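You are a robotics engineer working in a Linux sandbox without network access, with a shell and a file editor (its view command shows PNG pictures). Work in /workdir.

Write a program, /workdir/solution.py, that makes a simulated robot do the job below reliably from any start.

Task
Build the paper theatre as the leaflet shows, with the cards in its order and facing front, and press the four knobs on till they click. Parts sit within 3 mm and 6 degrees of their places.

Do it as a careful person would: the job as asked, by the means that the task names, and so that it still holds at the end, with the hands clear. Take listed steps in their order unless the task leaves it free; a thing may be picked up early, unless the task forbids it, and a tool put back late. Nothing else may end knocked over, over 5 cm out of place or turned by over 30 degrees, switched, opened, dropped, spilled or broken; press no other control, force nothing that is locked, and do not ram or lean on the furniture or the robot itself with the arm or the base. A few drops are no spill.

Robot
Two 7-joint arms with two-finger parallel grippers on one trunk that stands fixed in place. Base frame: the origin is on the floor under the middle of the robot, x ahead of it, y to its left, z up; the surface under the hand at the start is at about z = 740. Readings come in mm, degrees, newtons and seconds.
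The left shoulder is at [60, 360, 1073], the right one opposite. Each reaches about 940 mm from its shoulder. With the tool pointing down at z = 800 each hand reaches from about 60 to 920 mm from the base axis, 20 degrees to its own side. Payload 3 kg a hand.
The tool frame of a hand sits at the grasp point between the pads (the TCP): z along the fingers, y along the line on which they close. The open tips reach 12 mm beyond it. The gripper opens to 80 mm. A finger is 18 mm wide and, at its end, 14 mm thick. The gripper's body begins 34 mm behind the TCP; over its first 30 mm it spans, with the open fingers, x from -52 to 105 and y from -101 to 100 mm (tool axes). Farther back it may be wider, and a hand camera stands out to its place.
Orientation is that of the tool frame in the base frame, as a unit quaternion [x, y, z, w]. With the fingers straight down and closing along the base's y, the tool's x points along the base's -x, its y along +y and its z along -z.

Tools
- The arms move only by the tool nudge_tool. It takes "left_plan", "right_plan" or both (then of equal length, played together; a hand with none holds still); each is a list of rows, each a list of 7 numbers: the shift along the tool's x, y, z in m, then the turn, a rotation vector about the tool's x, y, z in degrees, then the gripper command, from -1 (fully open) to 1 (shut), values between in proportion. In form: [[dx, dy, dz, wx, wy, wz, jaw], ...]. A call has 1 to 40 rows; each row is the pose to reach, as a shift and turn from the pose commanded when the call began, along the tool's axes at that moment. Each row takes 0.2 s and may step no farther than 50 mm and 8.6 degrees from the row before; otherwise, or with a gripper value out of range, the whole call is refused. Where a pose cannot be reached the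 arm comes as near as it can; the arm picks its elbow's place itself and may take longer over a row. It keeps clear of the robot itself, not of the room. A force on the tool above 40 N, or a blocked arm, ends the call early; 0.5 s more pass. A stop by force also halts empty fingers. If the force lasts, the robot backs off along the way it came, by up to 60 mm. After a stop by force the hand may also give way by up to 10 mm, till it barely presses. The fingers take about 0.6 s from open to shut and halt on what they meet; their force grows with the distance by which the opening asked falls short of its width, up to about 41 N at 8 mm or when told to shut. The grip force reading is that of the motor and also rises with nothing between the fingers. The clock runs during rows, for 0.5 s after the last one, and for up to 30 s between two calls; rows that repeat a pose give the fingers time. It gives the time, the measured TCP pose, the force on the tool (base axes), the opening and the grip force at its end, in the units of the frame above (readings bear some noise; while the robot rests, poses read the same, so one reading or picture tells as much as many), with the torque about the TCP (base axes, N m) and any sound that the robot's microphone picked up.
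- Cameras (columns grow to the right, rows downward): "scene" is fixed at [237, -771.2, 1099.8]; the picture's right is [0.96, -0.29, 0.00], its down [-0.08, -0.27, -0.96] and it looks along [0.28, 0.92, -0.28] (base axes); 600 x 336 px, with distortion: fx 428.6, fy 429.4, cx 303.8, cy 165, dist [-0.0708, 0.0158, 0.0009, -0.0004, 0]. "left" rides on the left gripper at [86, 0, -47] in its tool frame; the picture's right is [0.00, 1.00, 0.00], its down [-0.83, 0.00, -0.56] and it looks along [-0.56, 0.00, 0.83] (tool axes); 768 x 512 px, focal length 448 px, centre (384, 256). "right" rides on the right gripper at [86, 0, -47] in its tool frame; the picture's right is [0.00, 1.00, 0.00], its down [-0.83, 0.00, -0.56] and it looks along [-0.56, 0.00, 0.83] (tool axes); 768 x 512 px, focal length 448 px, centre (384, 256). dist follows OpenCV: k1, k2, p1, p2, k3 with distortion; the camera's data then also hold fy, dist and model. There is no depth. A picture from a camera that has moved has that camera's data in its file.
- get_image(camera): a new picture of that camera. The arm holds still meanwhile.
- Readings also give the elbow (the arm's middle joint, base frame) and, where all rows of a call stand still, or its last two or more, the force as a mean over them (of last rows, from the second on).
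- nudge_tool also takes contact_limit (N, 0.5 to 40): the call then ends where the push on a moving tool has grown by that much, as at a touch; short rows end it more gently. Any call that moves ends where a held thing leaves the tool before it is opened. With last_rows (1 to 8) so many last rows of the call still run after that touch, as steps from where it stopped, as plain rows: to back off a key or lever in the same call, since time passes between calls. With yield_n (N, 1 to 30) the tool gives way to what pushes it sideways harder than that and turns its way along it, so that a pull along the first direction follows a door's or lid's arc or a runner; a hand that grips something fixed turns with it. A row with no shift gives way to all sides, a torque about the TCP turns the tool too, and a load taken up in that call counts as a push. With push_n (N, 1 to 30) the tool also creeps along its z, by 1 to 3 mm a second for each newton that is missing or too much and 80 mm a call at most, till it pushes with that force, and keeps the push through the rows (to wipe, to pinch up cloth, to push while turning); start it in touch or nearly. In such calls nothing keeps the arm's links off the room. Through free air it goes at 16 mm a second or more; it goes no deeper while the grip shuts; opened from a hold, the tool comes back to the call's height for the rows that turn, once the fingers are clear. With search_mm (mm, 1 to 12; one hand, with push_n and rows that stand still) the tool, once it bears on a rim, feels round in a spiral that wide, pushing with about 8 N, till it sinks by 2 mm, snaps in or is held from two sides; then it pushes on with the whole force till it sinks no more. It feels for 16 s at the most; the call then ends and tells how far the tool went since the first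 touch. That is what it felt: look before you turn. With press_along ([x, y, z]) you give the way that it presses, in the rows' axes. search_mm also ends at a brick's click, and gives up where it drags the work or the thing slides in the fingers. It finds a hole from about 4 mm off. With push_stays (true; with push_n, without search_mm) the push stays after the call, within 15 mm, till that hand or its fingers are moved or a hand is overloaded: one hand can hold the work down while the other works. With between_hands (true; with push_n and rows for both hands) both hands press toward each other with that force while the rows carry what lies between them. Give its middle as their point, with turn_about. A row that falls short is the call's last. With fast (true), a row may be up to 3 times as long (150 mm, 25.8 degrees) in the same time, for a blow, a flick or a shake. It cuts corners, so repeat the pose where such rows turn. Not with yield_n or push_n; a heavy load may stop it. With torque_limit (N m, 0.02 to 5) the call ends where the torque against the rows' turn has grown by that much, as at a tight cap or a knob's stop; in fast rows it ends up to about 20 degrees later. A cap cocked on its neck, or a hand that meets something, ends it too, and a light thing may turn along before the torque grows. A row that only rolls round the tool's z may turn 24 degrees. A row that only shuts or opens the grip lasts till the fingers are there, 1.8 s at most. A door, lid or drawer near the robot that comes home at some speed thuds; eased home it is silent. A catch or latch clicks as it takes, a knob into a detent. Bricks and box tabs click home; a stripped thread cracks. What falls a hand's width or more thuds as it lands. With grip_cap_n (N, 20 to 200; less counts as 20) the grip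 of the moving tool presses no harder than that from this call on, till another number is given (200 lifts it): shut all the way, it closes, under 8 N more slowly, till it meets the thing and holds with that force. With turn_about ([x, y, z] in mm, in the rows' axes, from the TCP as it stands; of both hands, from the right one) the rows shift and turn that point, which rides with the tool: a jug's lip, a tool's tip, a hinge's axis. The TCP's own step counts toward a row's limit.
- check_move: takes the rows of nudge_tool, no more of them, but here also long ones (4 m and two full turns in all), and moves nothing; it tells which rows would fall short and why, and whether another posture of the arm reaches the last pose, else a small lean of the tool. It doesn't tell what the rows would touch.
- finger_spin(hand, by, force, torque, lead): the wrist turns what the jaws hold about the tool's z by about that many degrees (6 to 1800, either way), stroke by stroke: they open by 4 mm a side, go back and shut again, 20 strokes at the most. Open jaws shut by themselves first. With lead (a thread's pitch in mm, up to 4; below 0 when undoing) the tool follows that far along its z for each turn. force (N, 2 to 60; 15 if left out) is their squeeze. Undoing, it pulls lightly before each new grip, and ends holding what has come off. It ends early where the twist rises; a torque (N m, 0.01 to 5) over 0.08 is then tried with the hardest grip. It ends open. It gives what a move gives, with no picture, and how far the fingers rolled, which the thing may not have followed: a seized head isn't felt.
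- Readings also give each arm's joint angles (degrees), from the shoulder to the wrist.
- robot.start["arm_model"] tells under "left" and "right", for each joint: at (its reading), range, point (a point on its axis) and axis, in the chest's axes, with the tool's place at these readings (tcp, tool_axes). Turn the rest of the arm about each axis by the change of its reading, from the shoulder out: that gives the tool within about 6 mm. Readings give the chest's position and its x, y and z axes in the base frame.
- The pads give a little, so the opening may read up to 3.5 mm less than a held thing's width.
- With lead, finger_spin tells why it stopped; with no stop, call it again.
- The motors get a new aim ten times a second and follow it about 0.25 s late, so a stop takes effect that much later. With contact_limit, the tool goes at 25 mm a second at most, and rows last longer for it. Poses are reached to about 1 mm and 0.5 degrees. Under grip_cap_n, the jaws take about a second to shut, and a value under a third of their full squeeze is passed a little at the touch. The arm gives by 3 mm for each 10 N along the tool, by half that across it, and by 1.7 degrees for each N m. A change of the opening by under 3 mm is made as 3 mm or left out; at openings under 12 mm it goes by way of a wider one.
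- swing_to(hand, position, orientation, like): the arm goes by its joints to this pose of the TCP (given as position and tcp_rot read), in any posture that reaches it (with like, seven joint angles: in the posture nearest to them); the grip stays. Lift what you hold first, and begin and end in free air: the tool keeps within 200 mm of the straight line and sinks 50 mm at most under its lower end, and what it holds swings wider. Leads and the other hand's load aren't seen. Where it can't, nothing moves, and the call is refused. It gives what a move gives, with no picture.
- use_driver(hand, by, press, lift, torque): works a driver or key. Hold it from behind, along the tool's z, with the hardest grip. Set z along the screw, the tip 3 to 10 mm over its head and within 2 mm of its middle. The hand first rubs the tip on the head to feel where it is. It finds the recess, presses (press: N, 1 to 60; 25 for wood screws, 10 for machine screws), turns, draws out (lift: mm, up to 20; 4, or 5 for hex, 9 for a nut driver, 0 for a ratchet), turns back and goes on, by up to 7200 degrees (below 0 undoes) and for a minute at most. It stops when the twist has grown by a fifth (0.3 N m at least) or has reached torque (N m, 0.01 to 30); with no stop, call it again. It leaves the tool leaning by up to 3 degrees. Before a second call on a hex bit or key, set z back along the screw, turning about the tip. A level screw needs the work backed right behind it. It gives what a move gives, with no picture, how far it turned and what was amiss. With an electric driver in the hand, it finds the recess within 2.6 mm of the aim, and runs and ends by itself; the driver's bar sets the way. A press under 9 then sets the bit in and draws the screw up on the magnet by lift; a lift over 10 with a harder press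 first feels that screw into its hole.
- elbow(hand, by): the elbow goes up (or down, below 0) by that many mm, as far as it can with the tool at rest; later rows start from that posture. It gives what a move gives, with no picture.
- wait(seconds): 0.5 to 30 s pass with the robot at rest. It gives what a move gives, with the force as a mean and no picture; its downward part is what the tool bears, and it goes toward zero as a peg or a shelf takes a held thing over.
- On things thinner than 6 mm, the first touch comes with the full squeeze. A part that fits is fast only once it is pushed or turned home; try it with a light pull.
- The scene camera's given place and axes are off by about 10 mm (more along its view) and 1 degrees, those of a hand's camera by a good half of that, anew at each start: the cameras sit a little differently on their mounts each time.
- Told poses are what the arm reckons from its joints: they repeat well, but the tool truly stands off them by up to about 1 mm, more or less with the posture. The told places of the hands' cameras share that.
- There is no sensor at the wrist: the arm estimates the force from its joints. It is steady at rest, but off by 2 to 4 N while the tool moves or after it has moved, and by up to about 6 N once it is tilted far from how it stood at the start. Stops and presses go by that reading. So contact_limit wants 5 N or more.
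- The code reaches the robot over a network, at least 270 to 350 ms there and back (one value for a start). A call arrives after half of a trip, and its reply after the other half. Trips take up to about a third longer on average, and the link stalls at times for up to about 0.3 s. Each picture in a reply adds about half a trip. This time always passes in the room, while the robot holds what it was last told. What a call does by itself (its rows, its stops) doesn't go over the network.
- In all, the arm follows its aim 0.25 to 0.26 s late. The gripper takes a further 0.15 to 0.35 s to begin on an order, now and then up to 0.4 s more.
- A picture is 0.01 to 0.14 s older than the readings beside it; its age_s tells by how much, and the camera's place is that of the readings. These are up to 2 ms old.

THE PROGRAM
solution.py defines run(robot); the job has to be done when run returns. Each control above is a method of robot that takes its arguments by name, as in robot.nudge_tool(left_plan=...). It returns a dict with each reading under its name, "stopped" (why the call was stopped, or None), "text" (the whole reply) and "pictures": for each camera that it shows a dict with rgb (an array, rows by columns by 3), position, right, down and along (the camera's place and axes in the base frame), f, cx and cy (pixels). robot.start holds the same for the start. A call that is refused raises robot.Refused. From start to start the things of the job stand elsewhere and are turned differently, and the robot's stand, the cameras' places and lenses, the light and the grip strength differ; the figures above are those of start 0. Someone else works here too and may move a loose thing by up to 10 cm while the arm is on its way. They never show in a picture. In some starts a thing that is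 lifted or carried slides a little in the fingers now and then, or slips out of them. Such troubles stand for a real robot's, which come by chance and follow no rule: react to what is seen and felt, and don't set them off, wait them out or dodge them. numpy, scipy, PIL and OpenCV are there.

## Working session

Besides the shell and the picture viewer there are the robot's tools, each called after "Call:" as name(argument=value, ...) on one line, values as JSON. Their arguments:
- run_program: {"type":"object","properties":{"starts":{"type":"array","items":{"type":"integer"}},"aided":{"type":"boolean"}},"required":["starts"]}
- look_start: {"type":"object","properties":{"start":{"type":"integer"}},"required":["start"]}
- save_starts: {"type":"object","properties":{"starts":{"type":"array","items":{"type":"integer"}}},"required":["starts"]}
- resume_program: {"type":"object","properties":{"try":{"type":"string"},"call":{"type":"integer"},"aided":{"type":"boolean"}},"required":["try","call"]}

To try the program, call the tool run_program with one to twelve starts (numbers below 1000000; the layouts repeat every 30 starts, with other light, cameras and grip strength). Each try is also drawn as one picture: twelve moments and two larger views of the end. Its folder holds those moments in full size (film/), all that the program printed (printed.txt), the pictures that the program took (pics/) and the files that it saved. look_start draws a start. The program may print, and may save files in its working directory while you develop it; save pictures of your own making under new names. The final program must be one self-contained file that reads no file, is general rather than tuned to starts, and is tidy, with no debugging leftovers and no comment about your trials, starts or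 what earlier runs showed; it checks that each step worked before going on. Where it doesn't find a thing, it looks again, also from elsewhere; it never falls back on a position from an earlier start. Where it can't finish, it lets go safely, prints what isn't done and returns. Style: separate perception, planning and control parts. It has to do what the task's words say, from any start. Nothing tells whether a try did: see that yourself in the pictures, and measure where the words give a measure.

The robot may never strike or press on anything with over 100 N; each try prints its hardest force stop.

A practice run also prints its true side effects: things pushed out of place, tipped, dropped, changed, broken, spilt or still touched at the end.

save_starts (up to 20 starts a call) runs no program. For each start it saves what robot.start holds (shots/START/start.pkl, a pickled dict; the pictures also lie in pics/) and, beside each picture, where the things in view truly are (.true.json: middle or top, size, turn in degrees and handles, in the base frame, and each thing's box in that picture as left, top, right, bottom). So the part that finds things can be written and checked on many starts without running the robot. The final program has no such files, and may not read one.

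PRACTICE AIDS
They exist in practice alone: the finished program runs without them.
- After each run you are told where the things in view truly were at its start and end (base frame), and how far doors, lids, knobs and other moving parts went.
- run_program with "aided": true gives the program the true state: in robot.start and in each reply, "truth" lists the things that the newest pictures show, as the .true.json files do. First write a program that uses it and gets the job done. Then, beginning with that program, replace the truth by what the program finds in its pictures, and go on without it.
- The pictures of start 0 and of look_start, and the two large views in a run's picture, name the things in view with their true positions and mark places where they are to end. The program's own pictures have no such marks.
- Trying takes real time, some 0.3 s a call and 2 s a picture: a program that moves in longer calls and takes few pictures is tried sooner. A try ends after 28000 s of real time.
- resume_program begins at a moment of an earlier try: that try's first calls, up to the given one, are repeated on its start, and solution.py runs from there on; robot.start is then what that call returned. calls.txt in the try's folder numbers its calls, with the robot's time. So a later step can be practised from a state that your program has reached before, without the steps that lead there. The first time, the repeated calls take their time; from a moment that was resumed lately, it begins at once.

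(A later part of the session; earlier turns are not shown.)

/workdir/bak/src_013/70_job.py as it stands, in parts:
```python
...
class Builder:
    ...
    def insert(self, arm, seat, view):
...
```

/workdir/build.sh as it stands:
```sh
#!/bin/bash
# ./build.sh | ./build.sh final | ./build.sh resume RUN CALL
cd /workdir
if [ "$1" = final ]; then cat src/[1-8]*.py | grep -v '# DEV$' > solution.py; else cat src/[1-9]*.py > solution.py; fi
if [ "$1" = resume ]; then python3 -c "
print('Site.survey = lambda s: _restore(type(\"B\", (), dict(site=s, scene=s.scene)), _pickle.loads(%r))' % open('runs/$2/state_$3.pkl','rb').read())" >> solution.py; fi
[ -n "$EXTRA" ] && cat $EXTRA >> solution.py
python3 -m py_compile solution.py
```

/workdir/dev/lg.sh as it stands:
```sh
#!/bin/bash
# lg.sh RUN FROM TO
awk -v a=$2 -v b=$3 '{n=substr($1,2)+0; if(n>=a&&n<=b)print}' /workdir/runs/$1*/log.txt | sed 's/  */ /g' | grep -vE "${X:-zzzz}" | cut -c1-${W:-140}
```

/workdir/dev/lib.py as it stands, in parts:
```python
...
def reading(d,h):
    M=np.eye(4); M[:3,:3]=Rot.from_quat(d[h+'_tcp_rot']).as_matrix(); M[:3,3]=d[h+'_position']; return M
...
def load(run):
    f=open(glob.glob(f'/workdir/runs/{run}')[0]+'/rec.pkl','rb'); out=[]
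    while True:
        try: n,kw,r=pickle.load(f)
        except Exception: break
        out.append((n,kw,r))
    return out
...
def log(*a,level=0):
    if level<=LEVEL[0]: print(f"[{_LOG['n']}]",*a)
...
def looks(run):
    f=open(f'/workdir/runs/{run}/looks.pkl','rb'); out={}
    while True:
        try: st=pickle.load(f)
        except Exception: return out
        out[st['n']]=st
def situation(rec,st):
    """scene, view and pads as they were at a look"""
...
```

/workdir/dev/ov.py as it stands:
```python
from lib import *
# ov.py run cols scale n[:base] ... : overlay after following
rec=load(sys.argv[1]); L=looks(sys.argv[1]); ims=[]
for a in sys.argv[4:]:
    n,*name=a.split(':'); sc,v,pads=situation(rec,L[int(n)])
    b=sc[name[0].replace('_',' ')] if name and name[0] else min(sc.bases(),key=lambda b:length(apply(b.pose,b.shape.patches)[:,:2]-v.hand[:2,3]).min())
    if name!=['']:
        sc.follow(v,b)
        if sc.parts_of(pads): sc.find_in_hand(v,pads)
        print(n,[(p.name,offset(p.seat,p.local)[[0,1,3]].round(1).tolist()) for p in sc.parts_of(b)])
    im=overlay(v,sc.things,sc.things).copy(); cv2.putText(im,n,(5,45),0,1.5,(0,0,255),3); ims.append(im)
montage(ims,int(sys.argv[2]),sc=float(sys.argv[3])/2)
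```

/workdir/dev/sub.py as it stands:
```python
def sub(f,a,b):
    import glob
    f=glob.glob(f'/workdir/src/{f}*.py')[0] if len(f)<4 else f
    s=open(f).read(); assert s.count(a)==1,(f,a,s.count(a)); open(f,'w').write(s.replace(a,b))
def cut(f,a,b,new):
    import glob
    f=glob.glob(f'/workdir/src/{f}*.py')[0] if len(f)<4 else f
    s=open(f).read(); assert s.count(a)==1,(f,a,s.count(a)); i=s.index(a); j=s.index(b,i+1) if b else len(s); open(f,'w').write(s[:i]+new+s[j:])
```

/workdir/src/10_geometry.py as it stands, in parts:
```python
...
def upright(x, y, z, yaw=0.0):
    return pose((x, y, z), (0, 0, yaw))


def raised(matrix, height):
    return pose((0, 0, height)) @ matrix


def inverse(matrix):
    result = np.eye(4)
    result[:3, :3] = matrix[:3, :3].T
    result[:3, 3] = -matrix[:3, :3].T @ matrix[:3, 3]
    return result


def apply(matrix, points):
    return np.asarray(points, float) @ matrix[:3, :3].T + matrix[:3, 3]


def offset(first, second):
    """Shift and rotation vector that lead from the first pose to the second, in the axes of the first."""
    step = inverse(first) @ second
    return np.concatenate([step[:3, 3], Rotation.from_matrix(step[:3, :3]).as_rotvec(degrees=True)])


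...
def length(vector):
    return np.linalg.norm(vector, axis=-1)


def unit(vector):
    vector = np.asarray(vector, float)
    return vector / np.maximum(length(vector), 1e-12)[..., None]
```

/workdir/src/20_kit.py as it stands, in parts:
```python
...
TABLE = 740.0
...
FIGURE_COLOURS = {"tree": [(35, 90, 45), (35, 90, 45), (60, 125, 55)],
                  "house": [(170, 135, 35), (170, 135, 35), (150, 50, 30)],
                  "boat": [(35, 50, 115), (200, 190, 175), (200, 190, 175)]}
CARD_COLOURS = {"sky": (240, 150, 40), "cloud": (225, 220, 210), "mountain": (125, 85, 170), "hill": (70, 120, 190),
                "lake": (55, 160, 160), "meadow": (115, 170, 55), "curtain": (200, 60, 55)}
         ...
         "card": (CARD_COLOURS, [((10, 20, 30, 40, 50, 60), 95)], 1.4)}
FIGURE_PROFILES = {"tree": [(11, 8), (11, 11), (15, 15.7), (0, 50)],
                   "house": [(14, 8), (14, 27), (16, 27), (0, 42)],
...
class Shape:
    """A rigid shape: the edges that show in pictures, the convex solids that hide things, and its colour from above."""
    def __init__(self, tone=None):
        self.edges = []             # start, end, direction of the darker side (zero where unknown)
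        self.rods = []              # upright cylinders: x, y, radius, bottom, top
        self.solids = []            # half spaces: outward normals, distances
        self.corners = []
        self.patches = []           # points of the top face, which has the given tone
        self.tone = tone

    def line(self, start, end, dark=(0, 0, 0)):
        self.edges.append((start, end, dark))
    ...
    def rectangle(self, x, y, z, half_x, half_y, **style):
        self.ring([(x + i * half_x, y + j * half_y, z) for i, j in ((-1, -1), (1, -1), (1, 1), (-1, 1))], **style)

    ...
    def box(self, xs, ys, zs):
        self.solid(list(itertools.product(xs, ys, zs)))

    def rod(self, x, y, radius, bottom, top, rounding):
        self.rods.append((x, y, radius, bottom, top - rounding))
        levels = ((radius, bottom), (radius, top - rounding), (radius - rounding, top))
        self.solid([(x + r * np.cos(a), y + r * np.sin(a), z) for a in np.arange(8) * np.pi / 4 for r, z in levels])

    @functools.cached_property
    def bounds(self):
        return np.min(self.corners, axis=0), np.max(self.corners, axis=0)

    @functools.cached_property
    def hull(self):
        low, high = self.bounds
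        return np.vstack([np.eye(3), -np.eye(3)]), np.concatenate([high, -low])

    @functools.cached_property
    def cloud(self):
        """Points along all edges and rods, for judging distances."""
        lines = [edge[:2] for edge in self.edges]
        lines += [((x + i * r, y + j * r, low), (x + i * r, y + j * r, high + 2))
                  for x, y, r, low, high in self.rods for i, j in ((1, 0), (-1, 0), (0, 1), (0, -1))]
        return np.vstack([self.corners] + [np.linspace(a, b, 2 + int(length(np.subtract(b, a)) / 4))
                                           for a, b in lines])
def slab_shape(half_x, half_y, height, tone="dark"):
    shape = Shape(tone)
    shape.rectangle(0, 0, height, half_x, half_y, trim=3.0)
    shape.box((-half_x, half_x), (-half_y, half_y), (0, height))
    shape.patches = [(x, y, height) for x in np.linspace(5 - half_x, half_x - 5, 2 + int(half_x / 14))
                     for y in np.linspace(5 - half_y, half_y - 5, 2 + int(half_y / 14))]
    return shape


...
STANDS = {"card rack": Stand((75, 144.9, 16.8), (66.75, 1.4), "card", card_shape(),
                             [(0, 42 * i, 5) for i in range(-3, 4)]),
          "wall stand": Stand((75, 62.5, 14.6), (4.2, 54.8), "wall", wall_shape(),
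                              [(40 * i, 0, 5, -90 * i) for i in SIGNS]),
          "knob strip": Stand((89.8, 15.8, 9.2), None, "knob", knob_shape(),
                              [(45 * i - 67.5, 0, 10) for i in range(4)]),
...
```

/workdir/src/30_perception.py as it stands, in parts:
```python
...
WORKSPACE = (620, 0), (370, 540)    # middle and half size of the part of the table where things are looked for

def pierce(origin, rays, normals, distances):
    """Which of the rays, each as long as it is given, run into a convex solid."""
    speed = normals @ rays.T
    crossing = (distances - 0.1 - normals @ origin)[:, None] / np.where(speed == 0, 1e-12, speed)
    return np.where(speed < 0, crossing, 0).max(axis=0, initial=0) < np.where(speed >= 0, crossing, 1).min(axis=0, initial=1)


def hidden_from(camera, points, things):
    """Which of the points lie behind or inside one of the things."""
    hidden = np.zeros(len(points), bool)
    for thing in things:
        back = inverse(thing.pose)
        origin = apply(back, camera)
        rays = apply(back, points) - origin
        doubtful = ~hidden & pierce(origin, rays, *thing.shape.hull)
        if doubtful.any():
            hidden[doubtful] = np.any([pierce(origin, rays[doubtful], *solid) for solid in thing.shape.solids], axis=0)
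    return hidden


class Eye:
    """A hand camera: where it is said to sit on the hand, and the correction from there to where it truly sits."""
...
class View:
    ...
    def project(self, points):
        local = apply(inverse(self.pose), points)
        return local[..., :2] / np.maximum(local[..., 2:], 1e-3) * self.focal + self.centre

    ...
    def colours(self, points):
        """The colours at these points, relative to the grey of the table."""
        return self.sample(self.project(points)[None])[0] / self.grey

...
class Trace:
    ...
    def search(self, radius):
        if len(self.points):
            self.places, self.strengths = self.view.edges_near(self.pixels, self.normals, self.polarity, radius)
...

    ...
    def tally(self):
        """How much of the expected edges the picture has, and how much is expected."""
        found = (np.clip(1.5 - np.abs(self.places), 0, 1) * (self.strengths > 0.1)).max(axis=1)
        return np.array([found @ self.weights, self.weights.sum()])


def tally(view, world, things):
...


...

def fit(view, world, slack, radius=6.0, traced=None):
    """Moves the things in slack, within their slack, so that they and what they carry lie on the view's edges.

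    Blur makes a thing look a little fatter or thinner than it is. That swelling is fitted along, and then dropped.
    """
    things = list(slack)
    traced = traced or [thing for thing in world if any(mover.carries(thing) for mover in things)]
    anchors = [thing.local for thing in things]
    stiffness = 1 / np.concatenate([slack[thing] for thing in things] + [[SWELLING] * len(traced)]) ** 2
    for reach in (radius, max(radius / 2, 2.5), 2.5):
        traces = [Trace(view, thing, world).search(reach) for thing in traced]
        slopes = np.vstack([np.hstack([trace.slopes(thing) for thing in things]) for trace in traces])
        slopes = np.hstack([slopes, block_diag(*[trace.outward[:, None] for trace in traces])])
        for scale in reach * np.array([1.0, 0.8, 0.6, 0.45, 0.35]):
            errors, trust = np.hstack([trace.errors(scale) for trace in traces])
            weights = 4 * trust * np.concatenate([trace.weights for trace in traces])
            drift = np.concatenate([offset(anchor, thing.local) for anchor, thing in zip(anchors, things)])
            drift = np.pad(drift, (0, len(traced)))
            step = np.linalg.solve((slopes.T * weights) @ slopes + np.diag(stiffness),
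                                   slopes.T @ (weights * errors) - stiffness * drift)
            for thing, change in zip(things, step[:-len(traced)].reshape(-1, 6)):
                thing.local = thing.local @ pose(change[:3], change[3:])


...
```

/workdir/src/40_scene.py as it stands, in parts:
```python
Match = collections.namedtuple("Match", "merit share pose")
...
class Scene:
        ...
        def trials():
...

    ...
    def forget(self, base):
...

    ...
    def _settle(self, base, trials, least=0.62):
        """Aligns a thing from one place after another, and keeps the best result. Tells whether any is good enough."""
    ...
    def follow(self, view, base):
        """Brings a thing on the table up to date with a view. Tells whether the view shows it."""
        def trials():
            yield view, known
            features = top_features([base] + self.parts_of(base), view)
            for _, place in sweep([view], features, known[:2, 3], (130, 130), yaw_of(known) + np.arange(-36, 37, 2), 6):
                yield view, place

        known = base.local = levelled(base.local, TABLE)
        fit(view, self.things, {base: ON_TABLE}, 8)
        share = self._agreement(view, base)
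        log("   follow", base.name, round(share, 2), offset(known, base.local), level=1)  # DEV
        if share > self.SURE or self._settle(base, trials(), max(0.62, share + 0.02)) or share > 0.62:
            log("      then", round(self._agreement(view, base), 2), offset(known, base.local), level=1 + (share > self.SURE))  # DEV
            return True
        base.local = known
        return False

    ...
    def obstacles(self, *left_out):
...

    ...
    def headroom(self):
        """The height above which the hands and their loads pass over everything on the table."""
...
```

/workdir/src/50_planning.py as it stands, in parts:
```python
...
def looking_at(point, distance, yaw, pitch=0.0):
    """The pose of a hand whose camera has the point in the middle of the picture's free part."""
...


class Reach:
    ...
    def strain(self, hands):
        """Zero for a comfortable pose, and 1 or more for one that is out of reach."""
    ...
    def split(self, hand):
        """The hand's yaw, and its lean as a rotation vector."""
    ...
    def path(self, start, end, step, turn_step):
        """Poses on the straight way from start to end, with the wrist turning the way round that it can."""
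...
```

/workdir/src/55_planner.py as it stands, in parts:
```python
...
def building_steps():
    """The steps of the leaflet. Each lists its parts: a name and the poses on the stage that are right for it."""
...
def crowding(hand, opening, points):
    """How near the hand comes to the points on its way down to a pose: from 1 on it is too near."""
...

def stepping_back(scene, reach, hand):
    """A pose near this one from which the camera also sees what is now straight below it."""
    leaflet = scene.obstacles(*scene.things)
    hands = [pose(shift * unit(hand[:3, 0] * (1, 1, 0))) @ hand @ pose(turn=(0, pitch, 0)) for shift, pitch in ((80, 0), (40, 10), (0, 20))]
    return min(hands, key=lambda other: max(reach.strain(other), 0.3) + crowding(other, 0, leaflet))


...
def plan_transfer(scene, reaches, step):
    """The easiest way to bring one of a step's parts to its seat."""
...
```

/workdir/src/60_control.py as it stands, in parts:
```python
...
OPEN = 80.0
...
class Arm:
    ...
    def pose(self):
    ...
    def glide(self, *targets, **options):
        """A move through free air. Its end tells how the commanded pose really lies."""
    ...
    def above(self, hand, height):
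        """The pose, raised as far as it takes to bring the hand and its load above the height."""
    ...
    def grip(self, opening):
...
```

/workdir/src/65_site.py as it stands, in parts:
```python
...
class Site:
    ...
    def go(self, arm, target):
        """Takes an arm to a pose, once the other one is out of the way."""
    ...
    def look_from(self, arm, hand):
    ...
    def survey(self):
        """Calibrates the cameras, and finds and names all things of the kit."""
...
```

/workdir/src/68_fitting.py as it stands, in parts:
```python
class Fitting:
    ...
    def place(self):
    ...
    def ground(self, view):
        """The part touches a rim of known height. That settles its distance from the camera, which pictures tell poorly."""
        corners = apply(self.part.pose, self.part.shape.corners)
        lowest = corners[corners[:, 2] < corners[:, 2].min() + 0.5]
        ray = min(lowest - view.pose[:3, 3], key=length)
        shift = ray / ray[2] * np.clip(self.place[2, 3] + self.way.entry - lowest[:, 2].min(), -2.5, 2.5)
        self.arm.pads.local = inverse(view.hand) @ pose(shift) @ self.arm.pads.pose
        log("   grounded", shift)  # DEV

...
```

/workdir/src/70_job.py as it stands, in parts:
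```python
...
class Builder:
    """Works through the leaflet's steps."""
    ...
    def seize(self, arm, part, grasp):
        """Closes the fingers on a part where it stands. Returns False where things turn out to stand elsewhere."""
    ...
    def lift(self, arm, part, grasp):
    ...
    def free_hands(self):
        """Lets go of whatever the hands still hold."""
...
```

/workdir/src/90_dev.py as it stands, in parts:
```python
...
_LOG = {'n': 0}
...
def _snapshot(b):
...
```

View /tmp/m.png

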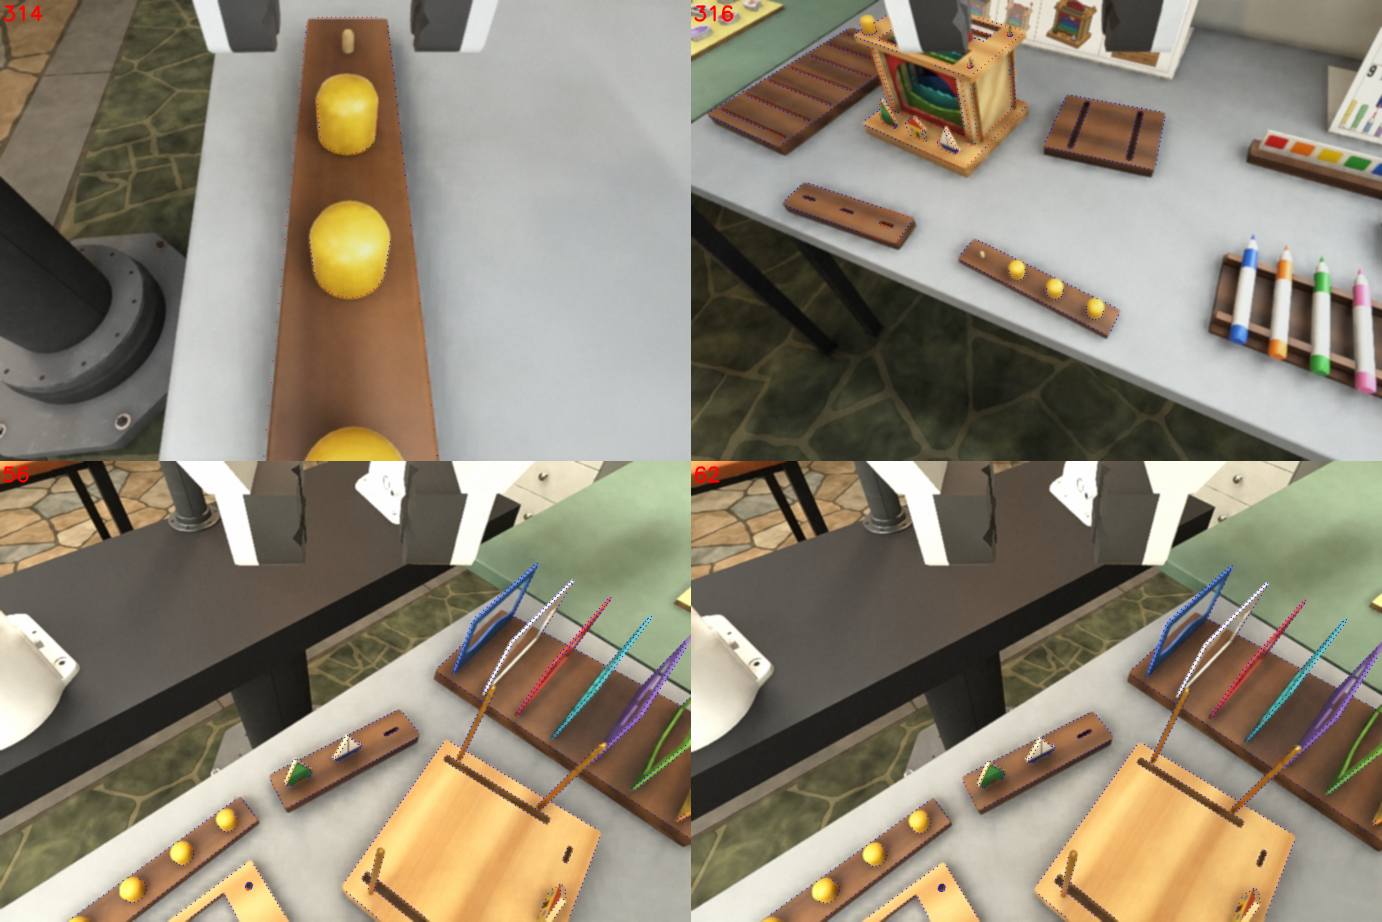

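```bash
cd /workdir/dev; cat > /tmp/e.py <<'E'
from sub import *
sub('20','''        self.tone = tone
''','''        self.tone = tone
        self.bevel = 0.0            # how far the edges may show off their lines
''')
sub('20','''    shape = Shape(tone)
    shape.rectangle(0, 0, height''','''    shape = Shape(tone)
    shape.bevel = 0.55
    shape.rectangle(0, 0, height''')
sub('30','''        found = (np.clip(1.5 - np.abs(self.places), 0, 1) * (self.strengths > 0.1)).max(axis=1)
''','''        distances = length(apply(self.thing.pose, self.points) - self.view.pose[:3, 3])
        leeway = np.maximum(1, self.thing.shape.bevel * self.view.focal / distances)[:, None]
        found = (np.clip(1.5 - np.abs(self.places) / leeway, 0, 1) * (self.strengths > 0.1)).max(axis=1)
''')
sub('40','''        if share > self.SURE or self._settle(base, trials(), max(0.62, share + 0.02)) or share > 0.62:
''','''        passable = share > (0.5 if length(offset(known, base.local)) < 3 else 0.62)
        if share > self.SURE or self._settle(base, trials(), max(0.62, share + 0.02)) or passable:
''')
E
PYTHONPATH=. python3 /tmp/e.py; LV=1 python3 ov.py 018_start145 2 0.9 314 320 | grep follow;  LV=1 python3 ov.py 018_start141 2 0.9 54 60 | grep follow; cd ..; X="follow|focus" dev/lg.sh 018_start145 120 138;  X="follow|focus" dev/lg.sh 018_start146 52 76
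```

```text
[0]    follow knob strip 0.69 [ 0.25 -0.2  -0.36  0.04 -0.05  0.55]
[0]    follow knob strip 0.69 [ 0.32 -0.3  -0.41  0.04 -0.07  0.49]
[0]    follow figure stand 0.7 [-0.73 -0.31 -0.52 -0.16  0.04  0.9 ]
[0]    follow figure stand 0.69 [-0.98 -0.2  -0.64 -0.17  0.01  0.84]
[120] lowered [-1.11 -0.07 9.98 -0.05 1.54 0.18] [-1.2 -0.4 0.2] True {}
[121] in hand [15.19 0.78] [0.16 0.33 0.06 0.1 0.22 0. ] | alt [13.39 0.75] [-1.29 0.51 -0.11]
[121] at [-0.34 -0.04 7.54 0.11 1.24 -0.03]
[121] grounded [-0.91 0.07 2.5 ]
[122] rubbed [-0.26 0.65 9.8 0.25 1.41 0.06] [-0.5 0.5 0.5] False
[123] lowered [ 0.07 0.27 9.7 0.13 1.4 -0.05] [-0.2 0.1 -0.2] True {}
[124] in hand [14.73 0.75] [-0.05 0.34 0.07 0.11 -0.17 0.01] | alt [14.3 0.74] [-0.75 0.19 -0.9 ]
[124] at [-1.72 -0.24 7.12 0.17 1.72 -0.11]
[124] grounded [-0.93 0.08 2.5 ]
[125] rubbed [0.72 0.38 9.35 0.17 1.55 0.04] [0.2 0.7 1.9] False
[126] lowered [ 0.53 0.24 9.35 0.05 1.43 -0.06] [-1.1 0.8 1.6] True {}
[127] in hand [14.32 0.74] [-0.26 0.38 0.24 0.03 -0.63 -0. ] | alt [14.08 0.77] [-0.47 -0.82 -0.4 ]
[127] at [-1.3 0.03 6.65 -0.06 1.88 -0.13]
[127] grounded [-0.93 0.07 2.5 ]
[128] rubbed [-1.48 -0.22 9.64 0.22 1.41 0.19] [-1. -0.8 3.7] False
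[129] lowered [-1.67 -0.44 9.53 0.1 1.4 0.2 ] [-0.1 0.2 0.3] True {}
[130] FAILED wall 
[133] in hand [-2.9 0.43] [-0.54 0.34 -0.23 0.22 -0.07 0. ] | alt [15.84 0.74] [-0.57 0.09 -1.87]
[133] SLID wall [-0.57 0.32 0.09 0.1 -1.87 0. ]
[133] at [ -2.36 -4.01 148.02 -0.11 0.58 -0.05]
[136] in hand [18.41 0.78] [-0.48 0.37 0.19 0.03 -1.52 0. ] | alt [18.3 0.78] [0.07 0.13 0.37]
[136] at [-0.07 0.19 20.04 -0. -0.11 0.02]
[137] lowered [ 0.29 -0.12 0.56 0.03 1.02 0.05] [-0.3 -0.3 -1.6] False {}
[52] VERIFY house 0.86 [ 0.21 0.02 -0.05 -0.03 0.01 0.27]
[52] PICK boat right 1.13 [ 0. 0. -26. -25.05 0. -178.25]
[56] then 0.68 [ 3.41 0.58 0.54 0.05 0.31 -0.31]
[58] gripped 3.6 27.8 [-0.6 -1.2 -0.5] [-0.06 -0.02 0.19 0.11 -0.19 -0.02]
[61] in hand [12.58 0.79] [ 0.02 0.16 0.01 -0.12 -0.01 -0. ] | alt [7.63 0.67] [-0.28 1.08 -0.02]
[61] at [ 0.37 -0.02 148.3 -0.13 0.1 0.08]
[64] in hand [6.99 0.67] [ 0.31 0.17 -0.03 -0.26 0.11 -0. ] | alt [7.38 0.66] [ 2.53 -1.06 0.55]
[64] at [ 0.59 0.35 17.52 -0.26 -0.02 0.15]
[65] lowered [-0.7 -1.43 10.4 0.39 0.14 0. ] [-0.4 0.7 0. ] True {}
[66] in hand [5.45 0.73] [-0.11 0.2 -0.2 0.05 0.01 0. ] | alt [6.07 0.77] [1.21 2.88 0.01]
[66] at [-1.11 -0.94 10.67 0.64 0.36 -0.2 ]
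[66] grounded [ 4.18 2.29 -2.5 ]
[67] rubbed [-0.16 0.87 7.97 0.11 -0.32 0.1 ] [ 0.4 -0.7 3.1] False
[68] lowered [-0.1 0.85 7.96 0.08 -0.43 0.11] [ 0.2 -0.6 0. ] True {}
[69] in hand [7.8 0.75] [0.77 0.17 0.75 0.03 0.05 0. ] | alt [7.92 0.76] [0.37 1.17 0.19]
[69] at [ 5.1 0.81 9.38 0.07 -0.39 -0.01]
[70] FAILED boat 
[73] in hand [13.14 0.8 ] [ 0.81 0.2 0.91 -0.11 -0.06 -0. ] | alt [12.45 0.78] [1.15 0.8 0.2 ]
[73] at [ 0.45 0.52 147.85 -0.44 0.14 0.05]
[76] in hand [10.85 0.77] [ 0.16 0.23 0.42 -0.22 -0.09 -0. ] | alt [11.13 0.78] [ 0. 0.56 -0.12]
[76] at [ 0.41 -0.25 17.82 -0.17 0.44 0.05]
```

```bash
cd /workdir/dev; cat > /tmp/e.py <<'E'
from sub import *
sub('68','''        ray = min(lowest - view.pose[:3, 3], key=length)
        shift = ray / ray[2] * np.clip(self.place[2, 3] + self.way.entry - lowest[:, 2].min(), -2.5, 2.5)
''','''        ray = unit(min(lowest - view.pose[:3, 3], key=length))
        shift = ray * np.clip((self.place[2, 3] + self.way.entry - lowest[:, 2].min()) / ray[2], -2.5, 2.5)
''')
E
PYTHONPATH=. python3 /tmp/e.py; cat > t36.py <<'E'
from lib import *
import re
# true slides in the hand between the grip and the first looks
for d in sorted(sum((glob.glob(f'/workdir/runs/{p}*') for p in sys.argv[1:]),[])):
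    rec=load(os.path.basename(d)); out=[]; k=0; name=None
    L=open(d+'/log.txt').read().split('\n')
    for j,l in enumerate(L):
        w=l.split()
        if len(w)>3 and w[1]=='PICK': name,side=w[2],w[3]
        if len(w)>3 and w[1]=='SLIDE': name=None
        if len(w)>1 and w[1]=='gripped' and name:
            n=int(w[0][1:-1]); k+=1
            end=next((int(x.split()[0][1:-1]) for x in L[j:] if ' lowered' in x or 'TROUBLE' in x),n+1)
            key={'wall':'side wall','roof':'theatre roof','knob':'roof knob'}.get(name,name); P=[]
            for i in range(n,end):
                r=rec[i][2]
                if side+'_position' not in r: continue
                T=[apply(inverse(reading(r,side)),t['centre']) for t in r.get('truth') or [] if key in t['name']]
                T=[t for t in T if length(t)<(35 if name=='knob' else 75)]
                if T: P.append((i-n,min(T,key=length)))
            for (a,p),(b,q) in zip(P,P[1:]):
                if length(p-q)>3.5: out.append(f'#{k} {name} +{b} {(q-p).round().astype(int).tolist()}')
    if out: print(os.path.basename(d),k,out)
E
python3 t36.py 014 015 016 018
```

```text
015_start122 6 ['#5 wall +1 [3, 0, 16]']
016_start127 5 ['#4 wall +1 [3, 0, 15]', '#4 wall +2 [0, 0, 4]']
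016_start129 17 ['#6 sky +2 [0, 0, 4]']
018_start140 17 ['#7 cloud +2 [0, 0, 4]']
018_start141 5 ['#2 boat +2 [3, 0, 11]', '#5 wall +1 [1, -1, 15]']
018_start142 17 ['#7 cloud +2 [-1, -1, 6]']
018_start144 16 ['#8 mountain +2 [0, -1, 6]', '#9 hill +2 [0, 0, 5]', '#11 meadow +2 [0, 1, 6]']
018_start147 17 ['#13 roof +1 [0, 0, 11]']
```

```bash
cd /workdir/dev; cat > /tmp/e.py <<'E'
from sub import *
import re,glob
cut('30','def pierce','def hidden_from','''def entry(origin, rays, normals, distances):
    """The share of its length at which each ray runs into a convex solid, or 1 where it does not."""
    speed = normals @ rays.T
    crossing = (distances - 0.1 - normals @ origin)[:, None] / np.where(speed == 0, 1e-12, speed)
    first = np.where(speed < 0, crossing, 0).max(axis=0, initial=0)
    return np.where(first < np.where(speed >= 0, crossing, 1).min(axis=0, initial=1), first, 1.0)


def pierce(origin, rays, normals, distances):
    return entry(origin, rays, normals, distances) < 1


''')
sub('30','def fit(view, world','def fit(views, world')
sub('30',"lie on the view's edges.","lie on the views' edges.")
sub('30','''    anchors = [thing.local for thing in things]
''','''    traced = list(itertools.product(views, traced))
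    anchors = [thing.local for thing in things]
''')
sub('30','search(reach) for thing in traced]','search(reach) for view, thing in traced]')
for f in glob.glob('/workdir/src/[34]0*.py'):
    s=open(f).read(); open(f,'w').write(re.sub(r'(?<![_a-z])fit\(view,','fit([view],',s))
E
PYTHONPATH=. python3 /tmp/e.py; cat > ../src/45_search.py <<'E'


def render(view, things, stride=4):
    """For a coarse grid of a view's pixels: the depth of the nearest thing, and its index (-1 where there is none)."""
    pixels = np.stack(np.meshgrid(*[np.arange((stride - 1) / 2, size, stride) for size in view.size]), axis=-1)
    rays = 2000 * np.insert((pixels - view.centre) / view.focal, 2, 1, axis=-1).reshape(-1, 3)
    nearest, owner = np.ones(len(rays)), np.full(len(rays), -1)
    for index, thing in enumerate(things):
        camera = inverse(thing.pose) @ view.pose
        local = rays @ camera[:3, :3].T
        hit = np.flatnonzero(pierce(camera[:3, 3], local, *thing.shape.hull))
        depth = np.min([entry(camera[:3, 3], local[hit], *solid) for solid in thing.shape.solids], axis=0)
        owner[hit[depth < nearest[hit]]] = index
        nearest[hit] = np.minimum(nearest[hit], depth)
    return 2000 * nearest.reshape(pixels.shape[:2]), owner.reshape(pixels.shape[:2])
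E
cat > t37.py <<'E'
from lib import *
D=collections.defaultdict(list)
for d in sorted(glob.glob('/workdir/runs/01[68]*')):
    run=os.path.basename(d); rec=load(run); L=looks(run); R=collections.defaultdict(list)
    for n in sorted(L)[::9]:
        sc,v,pads=situation(rec,L[n]); T=sc.things+[v.fingers]; dep,own=render(v,T); C=v.rgb[2::4,2::4]/v.grey
        for i,t in enumerate(T[:-1]):
            m=cv2.erode((own==i).astype(np.uint8),np.ones((3,3)))>0
            if m.sum()>3 and t.kind not in('card','figure'): R['dark' if t.kind in STANDS else t.kind].append(C[m][np.random.randint(m.sum(),size=30)])
    for k in R: D[k].append(np.vstack(R[k]))
pickle.dump(dict(D),open('/tmp/cols.pkl','wb'))
for k in D:
    H=[cv2.cvtColor(c[None].astype(np.float32),cv2.COLOR_RGB2HSV)[0] for c in D[k]]
    print(k,'all',np.percentile(np.vstack(H),[5,50,95],axis=0).T.round(2).tolist(),'run medians',np.percentile([np.median(h,axis=0) for h in H],[0,100],axis=0).T.round(2).tolist())
E
time python3 t37.py; grep -h colours ../runs/018*/log.txt | python3 -c "
import sys,re,numpy as np,colorsys
for l in list(sys.stdin)[:8]:
    a=np.array(eval(re.search(r'\[\[.*\]\]',l)[0])); print([(round(360*colorsys.rgb_to_hsv(*c)[0]),round(float(colorsys.rgb_to_hsv(*c)[1]),2)) for c in a])"
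```

```text
stage all [[28.32, 32.19, 43.3], [0.35, 0.52, 0.66], [0.47, 1.01, 1.3]] run medians [[31.2, 36.53], [0.42, 0.58], [0.79, 1.31]]
roof all [[2.99, 35.45, 60.06], [0.18, 0.45, 0.71], [0.55, 1.16, 1.35]] run medians [[31.36, 60.67], [0.2, 0.54], [1.02, 1.31]]
dark all [[19.13, 22.89, 25.33], [0.26, 0.45, 0.57], [0.29, 0.71, 1.01]] run medians [[21.92, 23.71], [0.39, 0.48], [0.6, 0.77]]
wall all [[29.65, 34.99, 47.0], [0.28, 0.51, 0.69], [0.21, 0.84, 1.3]] run medians [[32.78, 40.82], [0.37, 0.59], [0.64, 1.09]]
knob all [[34.97, 42.42, 57.83], [0.4, 0.77, 0.85], [0.62, 1.09, 1.31]] run medians [[37.33, 59.11], [0.52, 0.8], [0.81, 1.31]]
[(218, 0.59), (40, 0.05), (3, 0.74), (177, 0.59), (265, 0.46), (92, 0.64), (30, 0.84)]
[(40, 0.71), (42, 0.77), (8, 0.78), (229, 0.58), (22, 0.13), (34, 0.11), (123, 0.46), (123, 0.49), (118, 0.47)]
[(217, 0.57), (36, 0.08), (3, 0.75), (174, 0.59), (272, 0.42), (88, 0.66), (32, 0.84)]
[(41, 0.71), (42, 0.78), (12, 0.82), (230, 0.45), (42, 0.16), (42, 0.16), (114, 0.49), (117, 0.51), (111, 0.51)]
[(215, 0.58), (36, 0.08), (3, 0.74), (174, 0.59), (273, 0.44), (88, 0.66), (31, 0.84)]
[(39, 0.8), (39, 0.79), (14, 0.85), (226, 0.53), (32, 0.23), (34, 0.22), (111, 0.45), (114, 0.5), (109, 0.53)]
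[(216, 0.6), (36, 0.08), (3, 0.74), (177, 0.61), (267, 0.45), (91, 0.65), (30, 0.84)]
[(41, 0.77), (42, 0.77), (9, 0.78), (228, 0.59), (33, 0.15), (33, 0.15), (123, 0.47), (123, 0.51), (116, 0.51)]
real	0m13.560s
user	0m12.176s
sys	0m1.152s
```

```bash
cd /workdir/dev; cat > /tmp/e.py <<'E'
from sub import *
sub('20','''FIGURE_PROFILES = {''','''LIGHT_WOOD, DARK_WOOD, GREY = (213, 163, 102), (131, 95, 72), 185
# The colours of all things, each at its height on the thing.
COATS = collections.defaultdict(
    lambda: {0: DARK_WOOD}, stage={0: LIGHT_WOOD}, wall={0: LIGHT_WOOD}, roof={4: LIGHT_WOOD, 13: (215, 75, 65)},
    knob={0: (213, 163, 46)}, leaflet={0: (230, 225, 215)}, table={0: (155, 155, 155)},
    **{name: {0: colour} for name, colour in CARD_COLOURS.items()},
    **{name: dict(zip((13, 23, 31), colours)) for name, colours in FIGURE_COLOURS.items()})
FIGURE_PROFILES = {''')
sub('20','''    @functools.cached_property
    def hull(self):''','''    @functools.cached_property
    def middle(self):
        return np.mean(self.bounds, axis=0)

    def contains(self, points):
        return np.any([np.all(points @ normals.T <= distances, axis=1) for normals, distances in self.solids], axis=0)

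    @functools.cached_property
    def hull(self):''')
sub('10','''def apply(matrix, points):
    return np.asarray(points, float) @ matrix[:3, :3].T + matrix[:3, 3]
''','''def apply(matrix, points):
    return np.asarray(points, float) @ matrix[:3, :3].T + matrix[:3, 3]


def about(point, turn):
    """The pose that turns things about a point."""
    return pose(point, turn) @ pose(np.negative(point))
''')
E
PYTHONPATH=. python3 /tmp/e.py; cat >> ../src/45_search.py <<'E'


def colour_gap(view, rgb, colours):
    """How far pixels are from the nearest of these colours, in any usual shade."""
    shades = np.minimum(np.multiply.outer(np.arange(0.55, 1.4, 0.1), list(colours)) * view.grey / GREY, 255)
    return functools.reduce(np.minimum, (length((rgb - shade) / view.grey) for shade in shades.reshape(-1, 3)))


class Stains:
    """Where a view has the colours of a part (up to 1), and where it rather has those of other things (down to -1)."""

    def __init__(self, view, part, things):
        self.view = view
        self.depth, owner = render(view, things + [view.fingers], stride=2)
        rgb = cv2.resize(view.rgb, owner.shape[::-1], interpolation=cv2.INTER_AREA)
        others = np.zeros(owner.shape)
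        for index, name in enumerate(["table"] + [thing.name for thing in things], -1):
            others[owner == index] = colour_gap(view, rgb[owner == index], [*COATS[name].values(), COATS["table"][0]])
        self.maps = np.array([np.tanh((np.minimum(others, 0.3) - colour_gap(view, rgb, [colour])) / 0.1)
                              for colour in COATS[part.name].values()])

    def at(self, points, coats):
        """The values where the points show, each for its colour. Points that do not show have zero."""
        cells = np.round(self.view.project(points) / 2 - 0.25).astype(int)
        x, y = np.moveaxis(np.clip(cells, 0, self.view.size // 2 - 1), -1, 0)
        depth = (points - self.view.pose[:3, 3]) @ self.view.pose[:3, 2]
        return self.maps[coats, y, x] * ((x == cells[..., 0]) & (y == cells[..., 1]) & (depth < self.depth[y, x] + 3))

    def rays(self, count, random):
        """Rays through random pixels that have the part's colours. Small patches get more than their share."""
        _, patches, stats, _ = cv2.connectedComponentsWithStats((self.maps.max(axis=0) > 0.3).astype(np.uint8))
        weights = ((patches > 0) / np.sqrt(stats[patches, cv2.CC_STAT_AREA] + 10) + 1e-6).ravel()
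        y, x = np.unravel_index(random.choice(weights.size, count, p=weights / weights.sum()), patches.shape)
        local = np.insert((2 * np.column_stack([x, y]) + 0.5 - self.view.centre) / self.view.focal, 2, 1, axis=1)
        return local @ self.view.pose[:3, :3].T


class Search:
    """Finds a part that may lie any way round: roughly by its colours in several views, and then by its edges."""

    def __init__(self, scene, part, views):
        self.scene, self.part, self.views = scene, part, views
        self.world = [thing for thing in scene.things if thing is not part] + [part]
        self.stains = [Stains(view, part, self.world[:-1] + [scene.leaflet]) for view in views]
        self.random = np.random.default_rng(0)
        shape = part.shape
        self.corners = np.array(shape.corners)[ConvexHull(shape.corners).vertices] - shape.middle
        spokes = shape.cloud - shape.middle
        points = self.random.permutation(np.vstack([spokes + unit(spokes) * way for way in (-5.5, -2.5, 4.5)]))
        inner = points[shape.contains(points + shape.middle)][:48]
        outer = points[~shape.contains(points + shape.middle)][:24]
        self.points, self.inner = np.vstack([inner, outer]), len(inner)
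        self.coats = abs(self.points[:, 2:] + shape.middle[2] - list(COATS[part.name])).argmin(axis=1)

    def likeness(self, middles, turns):
        """How well the views' colours suit the part with its middle at these points, turned in these ways."""
        points = self.points @ turns.transpose(0, 2, 1) + middles[:, None]
        faces = 1 / np.ptp(self.corners, axis=0)
        total = 0.0
        for stains in self.stains:
            values = stains.at(points, self.coats)
            area = abs(unit(stains.view.pose[:3, 3] - middles)[:, None] @ turns)[:, 0] * faces / faces.max()
            total += np.sqrt(length(area)) * (values[:, :self.inner].mean(axis=1) - values[:, self.inner:].clip(0).mean(axis=1))
        return total / len(self.stains)

    def throws(self, stains, count):
        """Random ways in which the part may rest on the table or on a thing, where a view has its colours."""
        random = self.random
        leans = random.normal(0, 22, (count, 2)) * random.integers(2, size=(count, 1))
        sides = Rotation.create_group("O")[random.integers(24, size=count)]
        turns = (Rotation.from_euler("xyz", np.column_stack([leans, random.uniform(0, 90, count)]), True) * sides).as_matrix()
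        floors = [TABLE] * 3 + [apply(thing.pose, thing.shape.patches[0])[2] for thing in self.world[:-1] if thing.shape.patches]
        spokes = (turns @ random.choice(self.points[:self.inner], count)[..., None])[..., 0]
        heights = random.choice(floors, count) - (turns[:, 2] @ self.corners.T).min(axis=1) + spokes[:, 2]
        camera, rays = stains.view.pose[:3, 3], stains.rays(count, random)
        middles = camera + rays * ((heights - camera[2]) / np.minimum(rays[:, 2], -0.01))[:, None] - spokes
        inside = np.all(abs(middles[:, :2] - WORKSPACE[0]) < WORKSPACE[1], axis=1)
        return middles[inside], turns[inside]

    def guesses(self, count):
        """The best few different poses by colour. Each of many good throws is bettered by random steps."""
        middles, turns = map(np.concatenate, zip(*[self.throws(stains, 3000) for stains in self.stains]))
        best = np.argsort(-self.likeness(middles, turns))[:120]
        middles, turns, tries = middles[best], turns[best], 16
        for spread in np.geomspace(0.25, 0.02, 18) if len(best) else ():
            steps = self.random.normal(0, spread, (len(best), tries, 6)) * np.linspace(0, 1, tries)[:, None]
            turns = Rotation.from_rotvec(2 * steps[..., 3:].reshape(-1, 3)).as_matrix() @ turns.repeat(tries, axis=0)
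            middles = middles.repeat(tries, axis=0) + steps[..., :3].reshape(-1, 3) * length(self.corners).mean()
            middles[:, 2] = np.maximum(middles[:, 2], TABLE - (turns[:, 2] @ self.corners.T).min(axis=1))
            best = self.likeness(middles, turns).reshape(-1, tries).argmax(axis=1) + tries * np.arange(len(best))
            middles, turns = middles[best], turns[best]
        chosen = []
        for index in np.argsort(-self.likeness(middles, turns)):
            guess = pose(middles[index]) @ block_diag(turns[index], 1)
            if len(chosen) < count and all(length(offset(other, guess) / (1, 1, 1, 3, 3, 3)) > 7 for other in chosen):
                chosen.append(guess)
        return [guess @ pose(-self.part.shape.middle) for guess in chosen]

    def settle(self, guess):
        part = self.part
        part.local = guess
        for radius in (8, 4):
            fit(self.views, self.world, {part: (4, 4, 4, 8, 8, 8)}, radius)
        found, expected = sum(tally(view, self.world, [part]) for view in self.views)
        likeness = self.likeness(apply(part.local, [part.shape.middle]), part.local[None, :3, :3])[0]
        log("      guess", apply(part.local, part.shape.middle), part.local[2, :3], part.local[:2, 2], np.array([found - 0.5 * expected, found / (expected + 2), likeness]), level=2)  # DEV
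        return Match((found - 0.5 * expected) / len(self.views) + 15 * likeness, found / (expected + 2) * (likeness > 0), part.local)

    def run(self):
        """Leaves the part at its likeliest pose. Returns the share of its edges that the views have there."""
        best = max(map(self.settle, self.guesses(10) or [self.part.local]), key=lambda match: match.merit)
        middle = self.part.shape.middle
        twins = [best.pose @ about(middle, (0, roll, 0)) @ about(middle, (0, 0, flip)) for flip in (0, 180) for roll in (0, 90, 180, 270)]
        best = max(map(self.settle, twins), key=lambda match: match.merit)
        self.part.local = best.pose
        log("   LOCATED", self.part.name, apply(best.pose, middle), "up", best.pose[2, :3], "top towards", best.pose[:2, 2], np.array(best[:2]))  # DEV
        return best.share
E
grep -n "def looks" -A22 lib.py
```

```text
73:def looks(run):
74-    f=open(f'/workdir/runs/{run}/looks.pkl','rb'); out={}
75-    while True:
76-        try: st=pickle.load(f)
77-        except Exception: return out
78-        out[st['n']]=st
79-def situation(rec,st):
80-    """scene, view and pads as they were at a look"""
81-    eye=Eye(); eye.correction=st['eye']; r=rec[st['n']][2]; v=View(decode(r['pictures'][st['side']]),eye,st['width']); v.truth=r.get('truth')
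82-    hand=Thing('hand',Shape(),v.hand); pads=Thing('pads',Shape(),parent=hand); pads.local,pads.seat=st['pads']
83-    proto={t.kind:t for k in Scene.BASES for t in stocked(k)}; sc=Scene()
84-    T=sc.things=[Thing(k,figure_shape(FIGURE_PROFILES[n]) if n in FIGURE_PROFILES else proto[k].shape,l,None,n) for k,n,p,l,s in st['things']]
85-    for t,(k,n,p,l,s) in zip(T,st['things']): t.parent=None if p is None else pads if p<0 else T[p]; t.seat=s
86-    for k,S in STANDS.items():
87-        for pl in S.places if S.slot else []:
88-            if all(length(p.seat[:2,3]-pl[:2])>1 for p in sc.parts_of(sc[k])): sc[k].shape.rectangle(*pl[:2],S.size[2],*S.slot,hole=True)
89-    return sc,v,pads
```

```bash
cd /workdir/dev; cat > /tmp/e.py <<'E'
from sub import *
sub('55','''def stepping_back''','''def circling(scene, reach, point, distance):
    """Up to four hand poses from which an arm's camera sees a point from different sides."""
    leaflet, hands = scene.obstacles(*scene.things), []
    for yaw in range(0, 360, 20):
        for pitch in (0, 18, -15):
            hand = looking_at(point, distance, yaw, pitch)
            if (reach.strain(hand) < 0.4 and hand[0, 3] > 300 and not crowding(hand, 80, leaflet)
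                    and not hidden_from((hand @ Eye.MOUNT)[:3, 3], [point + (0, 0, 20)], scene.things)[0]):
                hands.append(hand)
                break
    hands.sort(key=lambda hand: reach.turns(hand)[1])
    return [hands[index] for index in sorted(set(np.linspace(0, len(hands) - 1, 4 * bool(hands)).round().astype(int)))]


def stepping_back''')
E
PYTHONPATH=. python3 /tmp/e.py; cat > x_drop.py <<'E'


def _build(b):
    S, sc = b.site, b.scene
    S.survey(); _snapshot(b)
    rng = np.random.default_rng(int(sc['stage'].pose[0, 3] * 10))
    figs = list(rng.permutation(list(FIGURE_COLOURS))); cards = list(rng.permutation(list(CARD_COLOURS)))
    for name in ['knob', figs[0], figs[1], 'wall', cards[0], cards[1]]:
        job = [j for st in building_steps() for j in st if j[0] == name]
        plan = plan_transfer(sc, S.reaches, job); arm, part = S.arms[plan.side], plan.part
        try:
            if not (b.seize(arm, part, plan.grasp) or b.seize(arm, part, plan.grasp)): continue
            b.lift(arm, part, plan.grasp)
            if rng.random() < 0.4: arm.glide(raised(arm.aim, rng.uniform(15, 50)))
            else:
                shift = (sc['stage'].pose[:3, 3] - arm.aim[:3, 3]) * (1, 1, 0) * rng.uniform(0.1, 0.55)
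                S.go(arm, arm.above(pose(shift, (0, 0, rng.uniform(-15, 15)) if 0 else (0, 0, 0)) @ arm.aim @ upright(0, 0, 0, rng.uniform(-15, 15)), sc.headroom()))
            point = np.array([*arm.aim[:2, 3], TABLE]); arm.load = None; sc.forget(part); arm.grip(OPEN); arm.grip(OPEN)
            n0 = _LOG['n']
            for hand in circling(sc, arm.reach, point, 420): S.look_from(arm, hand)
            key = {'wall': 'side wall', 'knob': 'roof knob'}.get(name, name)
            T = [t for t in arm.robot.get_image(camera=arm.side)['truth'] if key in t['name']]
            T = [t for t in T if all(length(apply(p.pose, p.shape.middle) - t['centre']) > 8 for p in sc.things)]
            n1 = _LOG['n']
            if T and T[0]['centre'][2] > 700:
                for hand in circling(sc, arm.reach, np.array(T[0]['centre']), 280)[::-1]: S.look_from(arm, hand)
            log('DROP', name, n0, n1, _LOG['n'], [(t['centre'], t['yaw'], t.get('tilt')) for t in T])
        except Trouble as t:
            log('TROUBLE', t); b.free_hands()
Builder.build = _build
E
cd ..; EXTRA=dev/x_drop.py ./build.sh
```

```text
(no output)
```

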